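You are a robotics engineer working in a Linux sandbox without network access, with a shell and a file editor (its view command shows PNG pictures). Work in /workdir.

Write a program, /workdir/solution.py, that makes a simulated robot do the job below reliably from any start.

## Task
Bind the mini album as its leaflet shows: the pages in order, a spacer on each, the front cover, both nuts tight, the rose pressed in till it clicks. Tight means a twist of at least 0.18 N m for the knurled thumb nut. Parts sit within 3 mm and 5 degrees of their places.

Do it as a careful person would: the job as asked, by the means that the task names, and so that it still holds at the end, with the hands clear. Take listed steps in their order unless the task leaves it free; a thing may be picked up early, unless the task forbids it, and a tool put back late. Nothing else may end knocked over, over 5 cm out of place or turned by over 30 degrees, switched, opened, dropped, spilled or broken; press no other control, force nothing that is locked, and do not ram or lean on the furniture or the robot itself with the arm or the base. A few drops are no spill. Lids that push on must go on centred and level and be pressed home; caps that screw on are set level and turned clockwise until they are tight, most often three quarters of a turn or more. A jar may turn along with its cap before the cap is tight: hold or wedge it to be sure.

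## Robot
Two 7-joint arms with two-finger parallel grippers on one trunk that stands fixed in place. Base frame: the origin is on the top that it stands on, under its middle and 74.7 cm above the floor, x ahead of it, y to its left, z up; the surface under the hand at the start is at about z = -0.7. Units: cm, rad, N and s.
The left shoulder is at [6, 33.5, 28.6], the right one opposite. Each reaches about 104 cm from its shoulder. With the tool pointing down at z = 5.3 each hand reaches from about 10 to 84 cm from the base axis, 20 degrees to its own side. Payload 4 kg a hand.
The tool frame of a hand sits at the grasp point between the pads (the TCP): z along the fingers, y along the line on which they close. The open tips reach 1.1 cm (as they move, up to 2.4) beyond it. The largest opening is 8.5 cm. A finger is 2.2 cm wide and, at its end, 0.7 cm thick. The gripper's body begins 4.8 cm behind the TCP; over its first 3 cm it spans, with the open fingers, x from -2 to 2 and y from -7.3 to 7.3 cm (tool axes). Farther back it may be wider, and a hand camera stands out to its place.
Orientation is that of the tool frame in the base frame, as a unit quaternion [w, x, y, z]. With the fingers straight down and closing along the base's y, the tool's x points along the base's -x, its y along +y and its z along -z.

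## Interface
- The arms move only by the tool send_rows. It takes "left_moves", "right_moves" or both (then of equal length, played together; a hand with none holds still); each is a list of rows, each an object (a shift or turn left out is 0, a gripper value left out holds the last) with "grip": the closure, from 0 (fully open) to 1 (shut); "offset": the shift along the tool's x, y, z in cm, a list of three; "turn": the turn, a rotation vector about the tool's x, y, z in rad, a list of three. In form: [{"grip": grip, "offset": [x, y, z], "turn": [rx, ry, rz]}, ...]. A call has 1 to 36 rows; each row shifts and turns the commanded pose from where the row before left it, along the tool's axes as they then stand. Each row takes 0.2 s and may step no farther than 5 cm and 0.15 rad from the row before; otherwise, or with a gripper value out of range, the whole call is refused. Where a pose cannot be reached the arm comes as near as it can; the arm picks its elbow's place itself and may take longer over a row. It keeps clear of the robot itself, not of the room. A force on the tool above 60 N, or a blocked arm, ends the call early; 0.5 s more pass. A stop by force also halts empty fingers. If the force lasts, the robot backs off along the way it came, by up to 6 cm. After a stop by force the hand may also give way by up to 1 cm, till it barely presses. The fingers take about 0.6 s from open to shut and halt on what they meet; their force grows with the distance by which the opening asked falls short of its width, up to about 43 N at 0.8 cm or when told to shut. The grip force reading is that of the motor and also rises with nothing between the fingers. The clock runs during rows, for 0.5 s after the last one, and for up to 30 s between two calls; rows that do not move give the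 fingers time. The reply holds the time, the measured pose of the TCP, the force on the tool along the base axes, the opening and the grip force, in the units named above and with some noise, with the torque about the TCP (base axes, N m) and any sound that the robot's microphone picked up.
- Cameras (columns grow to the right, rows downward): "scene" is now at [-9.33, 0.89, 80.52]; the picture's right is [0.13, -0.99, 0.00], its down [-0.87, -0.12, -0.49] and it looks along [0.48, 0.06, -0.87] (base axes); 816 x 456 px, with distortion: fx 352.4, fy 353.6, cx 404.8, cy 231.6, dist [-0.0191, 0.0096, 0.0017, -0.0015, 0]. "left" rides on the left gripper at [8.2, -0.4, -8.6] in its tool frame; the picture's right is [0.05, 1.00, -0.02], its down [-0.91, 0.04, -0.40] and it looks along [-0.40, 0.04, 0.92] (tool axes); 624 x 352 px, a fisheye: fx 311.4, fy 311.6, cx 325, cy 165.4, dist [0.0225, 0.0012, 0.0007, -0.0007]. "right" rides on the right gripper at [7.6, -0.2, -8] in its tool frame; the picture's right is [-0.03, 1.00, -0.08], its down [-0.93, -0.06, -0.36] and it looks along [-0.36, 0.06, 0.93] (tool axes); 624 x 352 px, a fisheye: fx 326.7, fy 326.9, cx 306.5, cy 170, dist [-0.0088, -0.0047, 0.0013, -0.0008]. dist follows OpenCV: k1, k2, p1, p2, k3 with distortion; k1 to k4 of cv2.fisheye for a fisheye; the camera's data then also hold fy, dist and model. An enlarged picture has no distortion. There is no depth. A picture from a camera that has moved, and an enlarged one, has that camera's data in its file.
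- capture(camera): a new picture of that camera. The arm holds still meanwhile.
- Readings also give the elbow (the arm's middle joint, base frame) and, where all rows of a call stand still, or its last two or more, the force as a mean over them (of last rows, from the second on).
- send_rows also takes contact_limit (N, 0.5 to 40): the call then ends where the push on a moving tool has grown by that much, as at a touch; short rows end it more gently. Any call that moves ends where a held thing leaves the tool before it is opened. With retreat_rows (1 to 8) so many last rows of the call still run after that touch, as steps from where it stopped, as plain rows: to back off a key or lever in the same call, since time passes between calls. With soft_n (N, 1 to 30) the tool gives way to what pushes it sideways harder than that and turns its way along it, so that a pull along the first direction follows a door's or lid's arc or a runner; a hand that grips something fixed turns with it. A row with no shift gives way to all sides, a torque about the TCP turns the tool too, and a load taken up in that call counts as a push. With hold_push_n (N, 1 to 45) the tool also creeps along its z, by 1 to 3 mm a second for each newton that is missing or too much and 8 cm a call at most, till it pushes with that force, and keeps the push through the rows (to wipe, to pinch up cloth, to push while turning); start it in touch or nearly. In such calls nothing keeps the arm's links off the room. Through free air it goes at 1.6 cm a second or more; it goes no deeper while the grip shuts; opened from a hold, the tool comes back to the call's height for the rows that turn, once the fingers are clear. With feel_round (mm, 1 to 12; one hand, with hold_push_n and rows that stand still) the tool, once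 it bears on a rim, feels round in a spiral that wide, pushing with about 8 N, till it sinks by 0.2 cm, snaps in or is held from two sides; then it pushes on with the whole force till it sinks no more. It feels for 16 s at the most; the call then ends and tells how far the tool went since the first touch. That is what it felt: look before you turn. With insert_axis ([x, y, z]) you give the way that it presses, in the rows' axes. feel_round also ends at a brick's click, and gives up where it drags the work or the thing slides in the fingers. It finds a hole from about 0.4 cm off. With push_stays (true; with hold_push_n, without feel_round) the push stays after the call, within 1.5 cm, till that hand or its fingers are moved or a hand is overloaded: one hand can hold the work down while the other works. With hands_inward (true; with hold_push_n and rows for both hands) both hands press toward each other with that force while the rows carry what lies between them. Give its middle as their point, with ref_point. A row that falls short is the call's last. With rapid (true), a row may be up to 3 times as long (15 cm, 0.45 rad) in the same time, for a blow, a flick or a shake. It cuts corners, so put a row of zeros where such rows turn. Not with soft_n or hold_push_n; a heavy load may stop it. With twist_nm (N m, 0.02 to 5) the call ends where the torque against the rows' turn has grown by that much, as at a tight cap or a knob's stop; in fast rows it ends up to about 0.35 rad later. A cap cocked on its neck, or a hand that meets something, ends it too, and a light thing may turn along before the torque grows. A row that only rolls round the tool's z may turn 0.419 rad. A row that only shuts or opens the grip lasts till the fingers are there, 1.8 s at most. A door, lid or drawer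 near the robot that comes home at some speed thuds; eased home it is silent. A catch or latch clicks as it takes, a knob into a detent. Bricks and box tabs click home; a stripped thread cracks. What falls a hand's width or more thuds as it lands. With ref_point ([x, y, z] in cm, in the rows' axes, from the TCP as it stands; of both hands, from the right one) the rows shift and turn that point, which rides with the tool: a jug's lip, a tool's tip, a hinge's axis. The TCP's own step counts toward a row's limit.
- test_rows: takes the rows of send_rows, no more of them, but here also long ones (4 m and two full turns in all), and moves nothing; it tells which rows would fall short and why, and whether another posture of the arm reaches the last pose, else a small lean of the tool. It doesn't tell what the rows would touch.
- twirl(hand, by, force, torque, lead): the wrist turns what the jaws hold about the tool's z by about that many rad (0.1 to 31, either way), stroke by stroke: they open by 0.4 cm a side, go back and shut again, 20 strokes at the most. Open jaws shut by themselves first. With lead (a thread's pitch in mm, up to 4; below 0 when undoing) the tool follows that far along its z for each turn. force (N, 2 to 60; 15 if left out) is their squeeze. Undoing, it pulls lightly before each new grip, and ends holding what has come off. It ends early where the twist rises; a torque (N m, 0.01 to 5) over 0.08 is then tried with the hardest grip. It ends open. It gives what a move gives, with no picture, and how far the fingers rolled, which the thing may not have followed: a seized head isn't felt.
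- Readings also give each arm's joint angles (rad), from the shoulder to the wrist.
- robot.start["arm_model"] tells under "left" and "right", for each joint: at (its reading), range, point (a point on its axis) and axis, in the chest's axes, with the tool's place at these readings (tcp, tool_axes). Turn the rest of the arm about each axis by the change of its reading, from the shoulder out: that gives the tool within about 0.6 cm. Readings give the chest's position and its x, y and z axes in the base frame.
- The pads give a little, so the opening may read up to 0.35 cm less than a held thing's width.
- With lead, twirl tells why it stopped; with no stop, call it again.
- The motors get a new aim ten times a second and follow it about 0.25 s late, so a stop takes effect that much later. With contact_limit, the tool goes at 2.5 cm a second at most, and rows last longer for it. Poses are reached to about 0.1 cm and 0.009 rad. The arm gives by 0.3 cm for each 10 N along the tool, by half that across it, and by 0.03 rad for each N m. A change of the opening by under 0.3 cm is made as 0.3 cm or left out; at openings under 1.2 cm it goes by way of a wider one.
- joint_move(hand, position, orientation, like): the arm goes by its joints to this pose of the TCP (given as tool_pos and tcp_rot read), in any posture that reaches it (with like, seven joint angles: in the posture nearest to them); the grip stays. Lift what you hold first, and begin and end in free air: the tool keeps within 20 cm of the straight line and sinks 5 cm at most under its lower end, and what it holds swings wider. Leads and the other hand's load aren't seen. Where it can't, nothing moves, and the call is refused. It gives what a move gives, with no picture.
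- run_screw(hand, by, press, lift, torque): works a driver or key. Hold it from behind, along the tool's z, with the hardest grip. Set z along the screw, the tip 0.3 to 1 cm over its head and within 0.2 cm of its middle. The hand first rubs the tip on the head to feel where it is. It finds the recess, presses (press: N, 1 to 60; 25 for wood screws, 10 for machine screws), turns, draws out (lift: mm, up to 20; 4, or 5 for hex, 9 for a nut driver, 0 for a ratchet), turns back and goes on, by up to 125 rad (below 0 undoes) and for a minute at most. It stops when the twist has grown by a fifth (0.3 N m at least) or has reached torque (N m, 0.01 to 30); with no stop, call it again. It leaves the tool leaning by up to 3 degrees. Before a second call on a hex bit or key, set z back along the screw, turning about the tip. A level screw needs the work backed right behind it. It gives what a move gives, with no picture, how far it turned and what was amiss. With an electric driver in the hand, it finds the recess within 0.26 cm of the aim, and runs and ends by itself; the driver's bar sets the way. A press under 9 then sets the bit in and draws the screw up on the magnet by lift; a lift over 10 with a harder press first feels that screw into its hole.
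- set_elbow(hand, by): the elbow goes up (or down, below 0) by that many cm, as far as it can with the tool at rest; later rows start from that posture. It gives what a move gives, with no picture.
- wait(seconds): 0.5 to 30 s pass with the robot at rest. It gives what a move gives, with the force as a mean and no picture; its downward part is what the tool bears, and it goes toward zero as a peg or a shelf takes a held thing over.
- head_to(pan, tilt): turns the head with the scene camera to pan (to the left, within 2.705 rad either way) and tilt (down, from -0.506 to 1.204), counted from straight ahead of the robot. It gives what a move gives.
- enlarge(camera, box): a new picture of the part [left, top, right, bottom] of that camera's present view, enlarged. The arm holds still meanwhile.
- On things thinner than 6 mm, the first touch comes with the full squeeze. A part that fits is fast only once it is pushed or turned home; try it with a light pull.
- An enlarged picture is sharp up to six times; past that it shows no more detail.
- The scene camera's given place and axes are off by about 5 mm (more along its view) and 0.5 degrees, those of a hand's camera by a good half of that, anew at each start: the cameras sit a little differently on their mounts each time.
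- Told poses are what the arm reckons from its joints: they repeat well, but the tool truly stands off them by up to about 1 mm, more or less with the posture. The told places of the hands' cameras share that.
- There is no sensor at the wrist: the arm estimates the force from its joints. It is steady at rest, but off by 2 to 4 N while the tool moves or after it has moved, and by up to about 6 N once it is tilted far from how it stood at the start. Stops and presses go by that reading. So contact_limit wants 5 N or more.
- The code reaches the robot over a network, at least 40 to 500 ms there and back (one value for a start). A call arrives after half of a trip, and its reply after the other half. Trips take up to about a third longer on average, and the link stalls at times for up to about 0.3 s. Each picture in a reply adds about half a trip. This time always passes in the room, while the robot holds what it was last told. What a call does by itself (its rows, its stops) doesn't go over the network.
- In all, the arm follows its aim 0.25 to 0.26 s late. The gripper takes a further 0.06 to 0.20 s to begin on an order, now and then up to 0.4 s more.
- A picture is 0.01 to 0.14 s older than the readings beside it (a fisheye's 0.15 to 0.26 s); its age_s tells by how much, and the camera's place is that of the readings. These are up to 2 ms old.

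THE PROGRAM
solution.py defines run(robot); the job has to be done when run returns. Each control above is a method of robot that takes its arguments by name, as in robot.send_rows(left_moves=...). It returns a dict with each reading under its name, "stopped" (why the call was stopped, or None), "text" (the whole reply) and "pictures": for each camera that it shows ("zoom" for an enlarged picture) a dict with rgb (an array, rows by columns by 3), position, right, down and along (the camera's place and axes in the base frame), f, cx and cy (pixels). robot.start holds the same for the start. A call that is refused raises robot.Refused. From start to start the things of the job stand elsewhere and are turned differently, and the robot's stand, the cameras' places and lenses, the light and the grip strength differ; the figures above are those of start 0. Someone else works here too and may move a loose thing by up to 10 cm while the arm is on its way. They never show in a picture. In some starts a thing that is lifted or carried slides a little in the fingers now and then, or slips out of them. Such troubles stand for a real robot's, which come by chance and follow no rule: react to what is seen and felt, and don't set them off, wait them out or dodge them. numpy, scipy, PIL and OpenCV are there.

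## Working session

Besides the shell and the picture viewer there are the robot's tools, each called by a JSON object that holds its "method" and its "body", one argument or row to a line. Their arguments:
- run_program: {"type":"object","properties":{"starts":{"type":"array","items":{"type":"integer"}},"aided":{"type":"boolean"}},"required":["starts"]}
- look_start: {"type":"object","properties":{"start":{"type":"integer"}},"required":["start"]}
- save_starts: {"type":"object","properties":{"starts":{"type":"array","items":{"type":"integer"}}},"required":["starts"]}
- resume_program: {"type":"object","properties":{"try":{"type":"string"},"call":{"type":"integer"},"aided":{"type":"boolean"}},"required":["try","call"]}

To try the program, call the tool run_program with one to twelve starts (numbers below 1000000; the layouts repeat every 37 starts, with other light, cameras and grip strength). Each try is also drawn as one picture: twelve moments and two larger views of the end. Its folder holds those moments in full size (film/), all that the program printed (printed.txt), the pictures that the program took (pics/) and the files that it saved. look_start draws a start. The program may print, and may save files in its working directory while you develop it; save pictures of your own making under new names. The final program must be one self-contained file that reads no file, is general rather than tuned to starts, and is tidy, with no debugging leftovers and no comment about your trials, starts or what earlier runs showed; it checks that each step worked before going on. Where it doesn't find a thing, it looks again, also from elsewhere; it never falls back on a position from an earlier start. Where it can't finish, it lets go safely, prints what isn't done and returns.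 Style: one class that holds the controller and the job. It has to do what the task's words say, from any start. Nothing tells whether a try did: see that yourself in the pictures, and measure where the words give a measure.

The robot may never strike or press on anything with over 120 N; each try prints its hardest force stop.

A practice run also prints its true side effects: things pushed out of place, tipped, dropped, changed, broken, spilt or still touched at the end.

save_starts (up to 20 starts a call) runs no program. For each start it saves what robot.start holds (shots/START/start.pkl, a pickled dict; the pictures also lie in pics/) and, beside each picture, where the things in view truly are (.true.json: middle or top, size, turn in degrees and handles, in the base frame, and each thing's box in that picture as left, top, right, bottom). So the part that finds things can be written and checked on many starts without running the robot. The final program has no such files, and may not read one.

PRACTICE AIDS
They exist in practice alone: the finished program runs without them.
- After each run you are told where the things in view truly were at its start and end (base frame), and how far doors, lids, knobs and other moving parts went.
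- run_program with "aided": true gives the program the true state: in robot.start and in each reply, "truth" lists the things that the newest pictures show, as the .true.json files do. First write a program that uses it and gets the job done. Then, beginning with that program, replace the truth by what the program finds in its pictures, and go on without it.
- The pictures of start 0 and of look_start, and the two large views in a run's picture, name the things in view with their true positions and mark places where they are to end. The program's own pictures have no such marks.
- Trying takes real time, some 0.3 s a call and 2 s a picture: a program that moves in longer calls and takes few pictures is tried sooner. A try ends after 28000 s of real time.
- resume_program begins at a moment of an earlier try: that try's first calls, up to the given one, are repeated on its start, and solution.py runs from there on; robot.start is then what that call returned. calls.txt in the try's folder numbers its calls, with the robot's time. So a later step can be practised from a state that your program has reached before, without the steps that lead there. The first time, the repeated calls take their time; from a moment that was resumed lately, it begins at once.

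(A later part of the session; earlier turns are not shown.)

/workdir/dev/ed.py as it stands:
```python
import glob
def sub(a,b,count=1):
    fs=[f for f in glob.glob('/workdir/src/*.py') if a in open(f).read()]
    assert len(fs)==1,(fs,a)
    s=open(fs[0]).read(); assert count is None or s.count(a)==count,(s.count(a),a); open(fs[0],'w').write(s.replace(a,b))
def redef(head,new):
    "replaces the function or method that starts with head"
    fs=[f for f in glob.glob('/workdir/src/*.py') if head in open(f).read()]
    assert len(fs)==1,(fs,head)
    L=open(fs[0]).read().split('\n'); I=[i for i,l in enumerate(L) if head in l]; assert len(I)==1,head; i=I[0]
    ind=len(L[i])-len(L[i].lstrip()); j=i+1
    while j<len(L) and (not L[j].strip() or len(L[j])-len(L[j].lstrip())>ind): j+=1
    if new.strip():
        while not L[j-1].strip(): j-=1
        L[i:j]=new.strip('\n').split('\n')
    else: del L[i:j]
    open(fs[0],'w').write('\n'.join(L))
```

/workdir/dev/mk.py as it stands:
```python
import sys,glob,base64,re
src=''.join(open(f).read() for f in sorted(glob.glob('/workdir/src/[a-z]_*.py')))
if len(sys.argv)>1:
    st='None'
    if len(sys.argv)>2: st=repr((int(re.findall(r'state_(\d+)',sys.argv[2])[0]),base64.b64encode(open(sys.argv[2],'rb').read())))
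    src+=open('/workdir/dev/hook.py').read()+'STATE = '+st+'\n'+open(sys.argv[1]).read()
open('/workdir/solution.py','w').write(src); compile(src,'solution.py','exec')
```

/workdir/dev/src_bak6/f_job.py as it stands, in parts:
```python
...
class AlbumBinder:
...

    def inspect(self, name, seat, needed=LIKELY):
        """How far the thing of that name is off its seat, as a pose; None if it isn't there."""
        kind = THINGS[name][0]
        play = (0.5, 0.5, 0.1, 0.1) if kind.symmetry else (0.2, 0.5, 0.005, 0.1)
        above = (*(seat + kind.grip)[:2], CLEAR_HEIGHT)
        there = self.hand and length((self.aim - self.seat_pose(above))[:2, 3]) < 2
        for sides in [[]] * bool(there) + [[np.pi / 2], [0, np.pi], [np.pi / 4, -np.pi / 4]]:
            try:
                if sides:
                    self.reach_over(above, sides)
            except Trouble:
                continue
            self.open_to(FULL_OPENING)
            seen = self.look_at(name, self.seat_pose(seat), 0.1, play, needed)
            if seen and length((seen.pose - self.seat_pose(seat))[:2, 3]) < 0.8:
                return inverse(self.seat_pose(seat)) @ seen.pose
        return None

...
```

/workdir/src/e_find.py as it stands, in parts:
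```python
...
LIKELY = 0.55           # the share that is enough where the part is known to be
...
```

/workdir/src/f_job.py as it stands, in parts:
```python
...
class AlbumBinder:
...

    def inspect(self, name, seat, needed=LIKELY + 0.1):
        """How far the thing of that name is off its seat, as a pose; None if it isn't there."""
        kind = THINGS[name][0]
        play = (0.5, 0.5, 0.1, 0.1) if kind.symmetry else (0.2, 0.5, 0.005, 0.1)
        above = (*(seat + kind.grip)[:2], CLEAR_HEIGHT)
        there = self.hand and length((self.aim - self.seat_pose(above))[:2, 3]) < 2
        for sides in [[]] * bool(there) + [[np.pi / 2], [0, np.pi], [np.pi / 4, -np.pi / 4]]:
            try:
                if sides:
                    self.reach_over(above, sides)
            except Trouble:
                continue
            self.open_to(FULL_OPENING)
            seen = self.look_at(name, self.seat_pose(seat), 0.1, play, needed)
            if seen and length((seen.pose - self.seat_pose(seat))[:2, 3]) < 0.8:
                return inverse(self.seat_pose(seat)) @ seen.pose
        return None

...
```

```bash
cd /workdir && python3 - <<'E'
exec(open('dev/ed.py').read())
sub("def inspect(self, name, seat, needed=LIKELY):","def inspect(self, name, seat, needed=LIKELY + 0.1):")
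E
python3 dev/mk.py && awk 'length>120' src/*.py; cat src/a_geom.py src/b_arm.py src/c_see.py
```

```text
"""Binds the mini album: pages and spacers on the posts, front cover, two nuts, the rose.

Units are cm, rad, N and s. Poses are 4x4 matrices in the robot's base frame.
"""
import re
from collections import namedtuple
from itertools import combinations, islice, product
from types import SimpleNamespace

import cv2
import numpy as np
from scipy.optimize import least_squares
from scipy.spatial.distance import cdist
from scipy.spatial.transform import Rotation

HANDS = ("left", "right")


# ---------------------------------------------------------------- poses

def frame(position=(0, 0, 0), turn=(0, 0, 0)):
    """The pose with this position and this rotation vector."""
    pose = np.eye(4)
    pose[:3, :3] = cv2.Rodrigues(np.array(turn, float))[0]
    pose[:3, 3] = position
    return pose


def yawed(angle):
    return frame(turn=(0, 0, angle))


def raised(pose, height):
    return frame((0, 0, height)) @ pose


def inverse(pose):
    return np.linalg.inv(pose)


def apply(pose, points):
    return np.asarray(points, float) @ pose[:3, :3].T + pose[:3, 3]


def turn_of(pose):
    return Rotation.from_matrix(pose[:3, :3]).as_rotvec()


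def yaw_of(pose):
    return np.arctan2(pose[1, 0] - pose[0, 1], pose[0, 0] + pose[1, 1])


def tilt_of(pose):
    return np.arccos(np.clip(pose[2, 2], -1, 1))


def levelled(pose, point=(0, 0, 0)):
    """The pose with its tilt taken out, about a point of its own."""
    return frame(apply(pose, point), (0, 0, yaw_of(pose))) @ frame(-np.array(point))


def length(vectors):
    return np.linalg.norm(vectors, axis=-1)


def apart(a, b):
    return length(a[:3, 3] - b[:3, 3])


def over_any(pose, others):
    return any(length((pose - other)[:2, 3]) < 1.5 for other in others)


def wrapped(angle):
    return (angle + np.pi) % (2 * np.pi) - np.pi


def hand_pose(tips, side, lean=0.0):
    """The tool pointing down with its fingertips at a point, its camera towards the azimuth
    'side', and leaning away from that side about the line on which the fingers close."""
    return (frame(tips, (0, 0, side)) @ frame(turn=(0, -lean, 0)) @ frame(turn=(np.pi, 0, 0))
            @ frame((0, 0, -FINGERTIP)))


def rows_of(shifts, turns):
    """Rows in the controller's own steps, rounded so that no error adds up."""
    shifts, turns = (np.diff(np.cumsum(steps, 0).round(digits), axis=0, prepend=0).round(digits).tolist()
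                     for steps, digits in ((shifts, 2), (turns, 3)))
    return [{"offset": shift, "turn": turn} for shift, turn in zip(shifts, turns)]


def grip_row(opening):
    return {"grip": float(np.clip(1 - opening / FULL_OPENING, 0, 1))}


# ---------------------------------------------------------------- the arms

FINGERTIP = 2.38        # how far the nearly shut fingertips reach beyond the TCP
FINGER_HALF_WIDTH = 1.1
FULL_OPENING = 8.5
WRIST = 30.95           # from the wrist joint to the TCP
HAND_BALLS = np.array([[0, 0, -23, 4.8], [0, 0, -15, 5.0], [5, 0, -16, 4.5], [0, 0, -9, 4.3],
                       [8, 0, -9, 3.3], [0, 0, -5.5, 2.3], [0, 3.5, -4.5, 2.8], [0, -3.5, -4.5, 2.8]])
BALL_RADII = np.concatenate([[6.0, 6.0, 6.5, 5.5, 5.0, 5.5], HAND_BALLS[:, 3]])
LEAST_GAPS = np.array([1.5] * 6 + [0.5] * len(HAND_BALLS))
FINGER_BALLS = np.array([[0, 2.2, 1.4, 1.3], [0, -2.2, 1.4, 1.3], [0, 2.6, -1, 1.8], [0, -2.6, -1, 1.8], [4, 0, -3, 1]])
TRUNK_BALLS = np.array([[-2, 0, z, 7.0] for z in range(5, 90, 10)])


def other_hand(hand):
    return HANDS[hand == "left"]


def arm_chain(model, chest):
    """The arm's joints as screws in the base frame."""
    axes = np.array(model["axis"]) @ chest[:3, :3].T
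    axes /= length(axes)[:, None]
    cross = np.array([np.cross(np.eye(3), axis) for axis in axes])
    tool = frame(model["tcp"])
    tool[:3, :3] = np.array(model["tool_axes"]).T
    return SimpleNamespace(at=np.array(model["at"]), range=np.array(model["range"]), cross=cross,
                           points=apply(chest, model["point"]), tool=chest @ tool,
                           sense=np.sign(axes[0, 2]))


def forward(chain, joints):
    """For rows of joint angles: the tool's poses and the middles of the balls that cover the arm."""
    angles = np.atleast_2d(joints) - chain.at
    moved = np.tile(np.eye(4), (len(angles), 1, 1))
    points = []
    for point, cross, angle in zip(chain.points, chain.cross, angles.T[:, :, None, None]):
        points.append(moved[:, :3, :3] @ point + moved[:, :3, 3])
        step = np.tile(np.eye(4), (len(angles), 1, 1))
        step[:, :3, :3] += np.sin(angle) * cross + (1 - np.cos(angle)) * (cross @ cross)
        step[:, :3, 3] = point - step[:, :3, :3] @ point
        moved = moved @ step
    tools = moved @ chain.tool
    shoulder, elbow, wrist = points[1], points[3], points[5]
    links = ([shoulder + share * (elbow - shoulder) for share in (0.5, 0.75, 1)]
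             + [elbow + share * (wrist - elbow) for share in (0.35, 0.7, 1)])
    hand = HAND_BALLS[:, :3] @ tools[:, :3, :3].transpose(0, 2, 1) + tools[:, None, :3, 3]
    return tools, np.concatenate([np.stack(links, 1), hand], 1)


def joint_room(chain, joints):
    return np.minimum(joints - chain.range[:, 0], chain.range[:, 1] - joints)


def first_guesses(chain, pose):
    """Two rough elbow-up postures for a pose, with the last joint wound either way."""
    shoulder, elbow, wrist = chain.points[[1, 3, 5]]
    upper, fore = length(elbow - shoulder), length(wrist - elbow)
    reach = pose[:3, 3] - WRIST * pose[:3, 2] - shoulder
    span = np.clip(length(reach), 25, upper + fore - 1)
    azimuth = np.arctan2(reach[1], reach[0])
    bend = np.arccos((span ** 2 - upper ** 2 - fore ** 2) / (2 * upper * fore))
    stoop = (np.arctan2(length(reach[:2]), reach[2])
             - np.arctan2(fore * np.sin(bend), upper + fore * np.cos(bend)))
    pitch = np.arctan2(pose[:2, 2] @ [np.cos(azimuth), np.sin(azimuth)], pose[2, 2]) % (2 * np.pi)
    roll = chain.sense * wrapped(np.arctan2(pose[1, 0], pose[0, 0]) - azimuth)
    guesses = []
    for wound in (roll, roll - np.copysign(2 * np.pi, roll)):
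        last = np.clip(wound, -2.7, 2.7)
        spill = np.clip(wound - last, -0.8, 0.8)
        guesses.append([chain.sense * azimuth - spill, stoop, -spill, bend, spill / 2,
                        pitch - stoop - bend, last])
    return guesses


def solve_postures(chain, poses, seeds, clearance, rounds=30, steered=True):
    """Joint angles for each pose that keep off the joints' ends and the surroundings or, if not
    'steered', that the arm comes to by the least motion, as it does when it follows rows.

    Gives the angles and how strained each posture is: infinite where it can't be taken."""
    poses, seeds = np.array(poses), np.array(seeds, float)
    wanted_room = np.array([0.4, 0.3, 0.4, 0.05, 0.4, 0.15, 0.4])
    nudges = np.vstack([np.zeros(7), 1e-4 * np.eye(7)])

    def misfit(joints, targets):
        tools, balls = forward(chain, joints)
        turn = 0.5 * np.cross(tools[:, :3, :3], targets[:, :3, :3], axis=1).sum(2)
        gaps = clearance(balls)
        return np.hstack([10 * (tools[:, :3, 3] - targets[:, :3, 3]), 300 * turn,
                          8 * np.maximum(0, wanted_room - joint_room(chain, joints)),
                          0.6 * np.maximum(0, 4 - gaps) + 2 * np.maximum(0, LEAST_GAPS + 1 - gaps),
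                          0.5 * joints[:, [2, 4]]]), tools, gaps

    joints = seeds.copy()
    for _ in range(rounds):
        errors = misfit((joints[:, None] + nudges).reshape(-1, 7), np.repeat(poses, 8, 0))[0]
        errors = errors.reshape(len(joints), 8, -1)[..., :None if steered else 6]
        slopes = (errors[:, 1:] - errors[:, :1]) / 1e-4
        step = np.linalg.solve(slopes @ slopes.transpose(0, 2, 1) + 4 * np.eye(7),
                               slopes @ errors[:, 0, :, None])[..., 0]
        joints -= step / np.maximum(1, np.abs(step).max(1, keepdims=True) / (0.3 if steered else 0.1))
    errors, tools, gaps = misfit(joints, poses)
    sound = ((np.abs(tools - poses)[:, :3, 3].max(1) < 0.15)
             & (np.abs(tools - poses)[:, :3, :3].max((1, 2)) < 0.02)
             & (joint_room(chain, joints).min(1) > 0.03) & (gaps > LEAST_GAPS).all(1))
    return joints, np.where(sound, (errors[:, 6:] ** 2).sum(1), np.inf)


# ---------------------------------------------------------------- pictures

def view_of(picture, correction=np.eye(4), white=np.full(3, 255.0)):
    """A picture with its camera's pose; 'correction' is the camera's true seat in its told one,
    'white' the colour in which it shows white paper."""
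    pose = frame(picture["position"])
    pose[:3, :3] = np.array([picture["right"], picture["down"], picture["along"]]).T
    return SimpleNamespace(rgb=picture["rgb"].astype(np.float32), told=pose, pose=pose @ correction,
                           focal=np.array([picture["f"], picture.get("fy", picture["f"])]),
                           centre=np.array([picture["cx"], picture["cy"]]),
                           model=picture.get("model"), dist=picture.get("dist"), white=white, hidden=None)


def project(view, points):
    x, y, z = np.moveaxis(apply(inverse(view.pose), points), -1, 0)
    if view.model == "fisheye":
        radius = np.hypot(x, y) + 1e-9
        angle = np.arctan2(radius, z)
        gain = angle * np.polyval([*view.dist[::-1], 1], angle ** 2) / radius
        u, v = x * gain, y * gain
    else:
        u, v = x / np.maximum(z, 0.1), y / np.maximum(z, 0.1)
    if view.model == "radial":
        k1, k2, p1, p2, k3 = view.dist
        r2 = np.minimum(u * u + v * v, 4)
        gain = np.polyval([k3, k2, k1, 1], r2)
        u, v = (u * gain + 2 * p1 * u * v + p2 * (r2 + 2 * u * u),
                v * gain + 2 * p2 * u * v + p1 * (r2 + 2 * v * v))
    return np.stack([u, v], -1) * view.focal + view.centre


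def in_picture(view, pixels):
    return ((pixels > 2) & (pixels < np.array(view.rgb.shape[1::-1]) - 3)).all(-1)


def sample(image, pixels):
    """The colours at a two-dimensional array of pixel places."""
    pixels = np.clip(pixels, -1e4, 1e4).astype(np.float32)
    return cv2.remap(image, pixels, None, cv2.INTER_LINEAR, borderMode=cv2.BORDER_REPLICATE)


def flattened(view, plane, half, cell):
    """The xy plane of a pose as seen square on; rows run along its x, columns along its y."""
    counts = np.ceil(np.broadcast_to(half, 2) / cell).astype(int)
    grid = np.mgrid[-counts[0]:counts[0] + 1, -counts[1]:counts[1] + 1, :1][..., 0] * cell
    pixels_a_cell = cell * view.focal[0] / apart(view.pose, plane)
    smooth = cv2.GaussianBlur(view.rgb, (0, 0), max(0.5, 0.4 * pixels_a_cell))
    return sample(smooth, project(view, apply(plane, np.moveaxis(grid, 0, -1))))


def find_edges(view, pose, edges, span):
    """Looks across each drawn edge, 'span' cm either way, for the picture's own edge.

    Gives its pixel, the direction across it, and its strength (0 where there is none)."""
    points = apply(pose, edges[:, :3])
    pixels = project(view, points)
    along = project(view, apply(pose, edges[:, :3] + 0.01 * edges[:, 3:6])) - pixels
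    across = along[:, ::-1] * [1, -1] / (length(along)[:, None] + 1e-12)
    reach = max(2.5, span * view.focal[0] / np.median(length(points - view.pose[:3, 3])))
    offsets = np.arange(-np.ceil(reach) - 1.5, np.ceil(reach) + 1.6, 0.5)
    profiles = sample(cv2.GaussianBlur(view.rgb, (0, 0), 0.8),
                      pixels[:, None] + offsets[:, None] * across[:, None])
    slopes = (profiles[:, 2:] - profiles[:, :-2]) / (profiles.mean((1, 2), keepdims=True) + 30)
    offsets = offsets[1:-1]
    strength = length(slopes) * (slopes.sum(2) * edges[:, 6:] >= 0)
    before, here, after = strength[:, :-2], strength[:, 1:-1], strength[:, 2:]
    peaks = (here >= before) & (here > after) & (here > 0.025)
    best = np.argmax(peaks * np.sqrt(here) * np.exp(-(offsets[1:-1] / reach) ** 2), 1)
    before, here, after, peak = (a[np.arange(len(best)), best] for a in (before, here, after, peaks))
    offset = offsets[best + 1] + peak * 0.25 * (after - before) / (np.abs(2 * here - before - after) + 1e-9)
    return pixels + offset[:, None] * across, across, here * peak * in_picture(view, pixels)
```

```bash
cd /workdir && cat src/d_draw.py
```

```text
# ---------------------------------------------------------------- drawings of the parts
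# An edge point is a row of: its place, the edge's direction, and on which side the surface is
# brighter when seen from above (1: to the left, -1: to the right, 0: either).

def line(start, end, bright=0, step=0.3):
    start, end = np.array(start, float), np.array(end, float)
    count = max(2, int(length(end - start) / step + 0.43))
    points = start + (np.arange(count)[:, None] + 0.5) / count * (end - start)
    return np.hstack([points, np.tile([*(end - start) / length(end - start), bright], (count, 1))])


def ring(middle, radius, count, bright=0):
    angles = np.linspace(0, 2 * np.pi, count, endpoint=False)
    outward = np.stack([np.cos(angles), np.sin(angles), 0 * angles], 1)
    return np.hstack([middle + radius * outward, np.cross([0, 0, 1], outward), np.full((count, 1), bright)])


def oblong(x0, x1, y0, y1, z, bright=0, corner=0.1):
    return np.vstack([line((x0 + corner, y0, z), (x1 - corner, y0, z), bright),
                      line((x1, y0 + corner, z), (x1, y1 - corner, z), bright),
                      line((x1 - corner, y1, z), (x0 + corner, y1, z), bright),
                      line((x0, y1 - corner, z), (x0, y0 + corner, z), bright)])


def facing(edges, eye):
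    """Which points of an outline lie on a wall that is turned towards the eye."""
    return (np.cross(edges[:, 3:6], [0, 0, 1]) * (eye - edges[:, :3])).sum(1) > 0


def flanks(middle, radius, z0, z1, eye, step):
    """The two upright outlines of a standing cylinder."""
    towards = eye[:2] - middle[:2]
    half = np.arccos(radius / max(length(towards), radius))
    angles = np.arctan2(towards[1], towards[0]) + np.array([half, -half])
    feet = middle[:2] + radius * np.stack([np.cos(angles), np.sin(angles)], 1)
    return np.vstack([line((*foot, z0), (*foot, z1), step=step) for foot in feet])


def not_behind(edges, middle, radius, top, eye):
    """The edge points that a standing cylinder doesn't hide."""
    rays = eye - edges[:, :3]
    shares = np.clip((top - edges[:, 2]) / rays[:, 2], 0, 1)
    nearest = ((middle[:2] - edges[:, :2]) * rays[:, :2]).sum(1) / (length(rays[:, :2]) ** 2 + 1e-9)
    passing = edges[:, :2] + np.clip(nearest, 0, shares)[:, None] * rays[:, :2]
    return edges[length(passing - middle[:2]) > radius]


# The drawings have their origin on the part's top face, midway between the holes; x runs along
# the spine and y from the fore edge to the spine. One measured scale applies to all of them.
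HOLES = np.array([[-3.234, 0, 0], [3.234, 0, 0]])
POST_HEIGHT = 6.32
PITCH = 0.08
NUT_RISE = 0.55         # how far above its seat a nut meets the thread
ORNAMENT = np.array([-0.28, -5.55, 0])
BEZEL = np.array([-0.74, -6.48, 0])
BEZEL_HEIGHT = 0.82


def draw_card(half_spine, fore_edge, back_edge, eye):
    outline = oblong(-half_spine, half_spine, fore_edge, back_edge, 0)
    holes = np.vstack([ring(hole, 0.345, 16) for hole in HOLES])
    return np.vstack([outline[~facing(outline, eye)], holes[facing(holes, eye)]])


def draw_page(eye):
    printed = [oblong(2.636, 4.176, -10.779, -2.218, 0, 1, 0.35), oblong(-4.009, 2.161, -10.777, -6.479, 0, 1),
               *(ring((-3.424, -2.651 - 0.832 * i, 0), 0.235, 8, 1) for i in range(4))]
    return not_behind(np.vstack([draw_card(4.885, -11.456, 1.101, eye), *printed]), ORNAMENT, 1.8, 0.8, eye)


def draw_cover(eye):
    border = [oblong(-4.46, 4.445, -10.955, -2.035, 0, 1, 0.4), oblong(-4.38, 4.365, -10.875, -2.115, 0, -1, 0.4)]
    rims = [ring(BEZEL + (0, 0, BEZEL_HEIGHT), radius, 30) for radius in (1.523, 1.847)]
    return np.vstack([draw_card(5.162, -11.715, 1.369, eye), *border, *rims])


def draw_spacer(eye):
    return np.vstack([oblong(-4.887, 4.887, -1.011, 1.011, 0), *(ring(hole, 0.347, 16, -1) for hole in HOLES)])


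def draw_nut(eye):
    from_below, edge_on = eye[2] < -0.4, abs(eye[2]) < 0.3 * length(eye)
    face, far, mouth, bright = (-0.8, 0, -1.11, 1) if from_below else (0, -0.8, 0, -1)
    rims = np.vstack([ring((0, 0, far), 1.24, 32), ring((0, 0, -1.11), 0.68, 20 * from_below)])
    rest = flanks(np.zeros(2), 1.24, -0.8, 0, eye, 0.07) if edge_on else ring((0, 0, mouth), 0.308, 24, bright)
    return np.vstack([ring((0, 0, face), 1.2, 48), rims[facing(rims, eye)], rest])


def draw_rose(eye):
    from_below, edge_on = eye[2] < -0.7, abs(eye[2]) < 0.5 * length(eye)
    foot, petals = ring((0, 0, -1.38), 1.48, 60), ring((0, 0, 0), 1.43, 20 if edge_on else 60)
    return np.vstack([foot[facing(foot, eye) != from_below], petals[facing(petals, eye) == from_below],
                      flanks(np.zeros(2), 1.48, -1.38, -0.15, eye, 0.15)])


def draw_posts(eye):
    return np.vstack([edges for hole in HOLES
                      for edges in (ring(hole + (0, 0, POST_HEIGHT), 0.185, 16, 1),
                                    flanks(hole, 0.275, POST_HEIGHT - 1.1, POST_HEIGHT - 0.25, eye, 0.1))])


def draw_back(eye):
    dots = [ring((-3.164 + 1.251 * row, -10.453 + 1.251 * (column + row % 2 / 2), 0), 0.302, 8, -1)
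            for row in range(6) for column in range(8 - row % 2)]
    paper = np.vstack([oblong(-4.64, 4.64, -11.214, -1.198, 0, 1), *dots])
    for hole in HOLES:
        paper = not_behind(paper, hole, 0.4, POST_HEIGHT, eye)
    return np.vstack([paper, draw_posts(eye), oblong(-5.162, 5.162, -11.715, 1.369, 0)])


def part_kind(draw, middle, half, thickness=0.0, grip=(0, 0, 0), width=0.0, symmetry=1, swatches=(), stance=np.eye(4)):
    """'half' spans its top face about 'middle'; the fingertips go to 'grip', where it is 'width'
    wide; 'symmetry' is how many turns look alike (0: all); its colour shows at 'swatches'."""
    return SimpleNamespace(draw=draw, middle=np.array(middle, float), half=np.array(half), thickness=thickness,
                           grip=np.array(grip, float), width=width, symmetry=symmetry, holes=HOLES * bool(symmetry),
                           swatches=np.array([(*swatch, 0)[:3] for swatch in swatches]), stance=stance,
                           tipped=bool(tilt_of(stance) > 1), card=min(half) > 4, round=max(half) < 2)


def tipped_kinds(kind, wall, crown):
    """The kinds of a round part that lies upside down and on its side. Its wall is 'wall' high,
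    and 'crown' stands out above its top face."""
    def lying(stance, grip_x, symmetry, swatches):
        def draw(eye):
            edges = kind.draw(apply(inverse(stance), eye))
            return np.hstack([apply(stance, edges[:, :3]), edges[:, 3:6] @ stance[:3, :3].T, edges[:, 6:]])

        return part_kind(draw, (0, 0, 0), kind.half, kind.thickness, (grip_x, 0, 0.12 - kind.thickness), kind.width,
                         symmetry, apply(stance, swatches[:, :3]), stance)

    radius = kind.width / 2
    girth = ring((0, 0, -wall / 2), radius, 30)
    return (lying(frame((0, 0, crown - kind.thickness), (0, np.pi, 0)), 0, 0, ring((0, 0, -wall), 0.9, 10)),
            lying(frame((-wall / 2, 0, radius - kind.thickness), (0, -np.pi / 2, 0)), -0.45, 1,
                  girth[girth[:, 0] > 0.75 * radius]))


SPINE_STRIP = [(x, y) for x in np.linspace(-2.2, 2.2, 5) for y in (0.3, -0.5, -1.3)]
PAGE = part_kind(draw_page, (0, -5.18, 0), (4.89, 6.28), 0.2, ORNAMENT + (0, 0, 0.13), 3.1, 1, SPINE_STRIP)
COVER = part_kind(draw_cover, (0, -5.18, 0), (5.16, 6.54), 0.32, BEZEL + (0, 0, 0.13), 3.7, 1, SPINE_STRIP)
SPACER = part_kind(draw_spacer, (0, 0, 0), (4.89, 1.01), 0.8, (0, 0, -0.64), 2.02, 2,
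                   [(x, y) for x in (-4.2, -2.2, -1.6, 1.6, 2.2, 4.2) for y in (-0.4, 0.4)])
NUT = part_kind(draw_nut, (0, 0, 0), (1.24, 1.24), 1.11, (0, 0, -0.8), 2.4, 0, ring((0, 0, 0), 0.75, 10))
ROSE = part_kind(draw_rose, (0, 0, 0), (1.48, 1.48), 1.38, (0, 0, -0.55), 2.96, 0, ring((0, 0, 0), 0.9, 10))
BACK = part_kind(draw_back, (0, -5.18, 0), (5.16, 6.54), 0.3, swatches=SPINE_STRIP[::3] + SPINE_STRIP[1::3])
POSTS = part_kind(draw_posts, (0, 0, POST_HEIGHT), (3.6, 0.4))

# Each thing's kind and its tint in white light.
GREY, WOOD = (1, 1, 1), (1, 0.82, 0.62)
THINGS = {"red page": (PAGE, (1, 0.28, 0.34)), "orange page": (PAGE, (1, 0.56, 0.3)),
          "green page": (PAGE, (0.62, 1, 0.48)), "blue page": (PAGE, (0.32, 0.58, 1)),
          "purple page": (PAGE, (0.72, 0.46, 1)), "front cover": (COVER, (0.42, 0.95, 0.97)),
          "back cover": (BACK, (0.42, 0.95, 0.97)), "spacer": (SPACER, WOOD),
          "nut": (NUT, (1, 0.74, 0.3)), "rose": (ROSE, (1, 0.55, 0.74))}
PAGES = [name for name, (kind, _) in THINGS.items() if kind is PAGE]
FACES = [("nut", "upturned nut", "nut on its side"), ("rose", "upturned rose", "rose on its side")]
THINGS.update({name: (kind, THINGS[names[0]][1])
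               for names, kinds in zip(FACES, (tipped_kinds(NUT, 0.8, 0), tipped_kinds(ROSE, 1.38, 0.4)))
               for name, kind in zip(names[1:], kinds)})


def grasps(kind, scale):
    """Ways to hold a part, the best first: a measure of its drawbacks, the tool's pose on the part, and the
    tool's pose on the place where it lets go. Between the two, a tipped part makes a quarter turn or,
    at worst, is only set down where it is easier to take; on its side, its top faces along -x."""
    def pose(side, lean, shift=0):
        corner = (shift + np.clip(1.6 * lean, -0.7, 0.7), 0, FINGER_HALF_WIDTH * abs(np.sin(lean)))
        return hand_pose(scale * kind.grip + apply(yawed(side), corner), side, lean)

    all_round = np.arange(8) * np.pi / 4
    if kind.tipped and kind.symmetry:
        choices = [(drawback, pose(np.pi * (lean < 0), lean), pose(0, 1.0 if lean < 0 else -0.57))
                   for lean, drawback in ((1.0, 0), (-0.57, 0), (0.75, 4), (-0.3, 4))]
        choices += [(80, *[pose(side, lean)] * 2) for side, lean in product((0, np.pi), (0, 0.3, -0.3, 0.6))]
    elif kind.tipped:
        choices = [(drawback, pose(side, lean), pose(np.pi * (lean < 0), 0.43 - lean))
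                   for side, (lean, drawback) in product(all_round, ((1.0, 0), (-0.57, 25)))]
        choices += [(80, *[pose(side, 0)] * 2) for side in all_round]
    else:
        sides = {1: [(np.pi / 2, 0), (0, 8), (np.pi, 8)], 2: [(0, 0), (np.pi, 0)],
                 0: [(side, 0) for side in all_round]}[kind.symmetry]
        shifts = (0, 2.2, -2.2) if kind is SPACER else (0,)
        choices = [(drawback + 4 * abs(shift) + 60 * abs(lean), *[pose(side, lean, shift)] * 2)
                   for (side, drawback), shift, lean in product(sides, shifts, np.arange(-4, 5) * 0.15)]
    return sorted(choices, key=lambda choice: choice[0])
```

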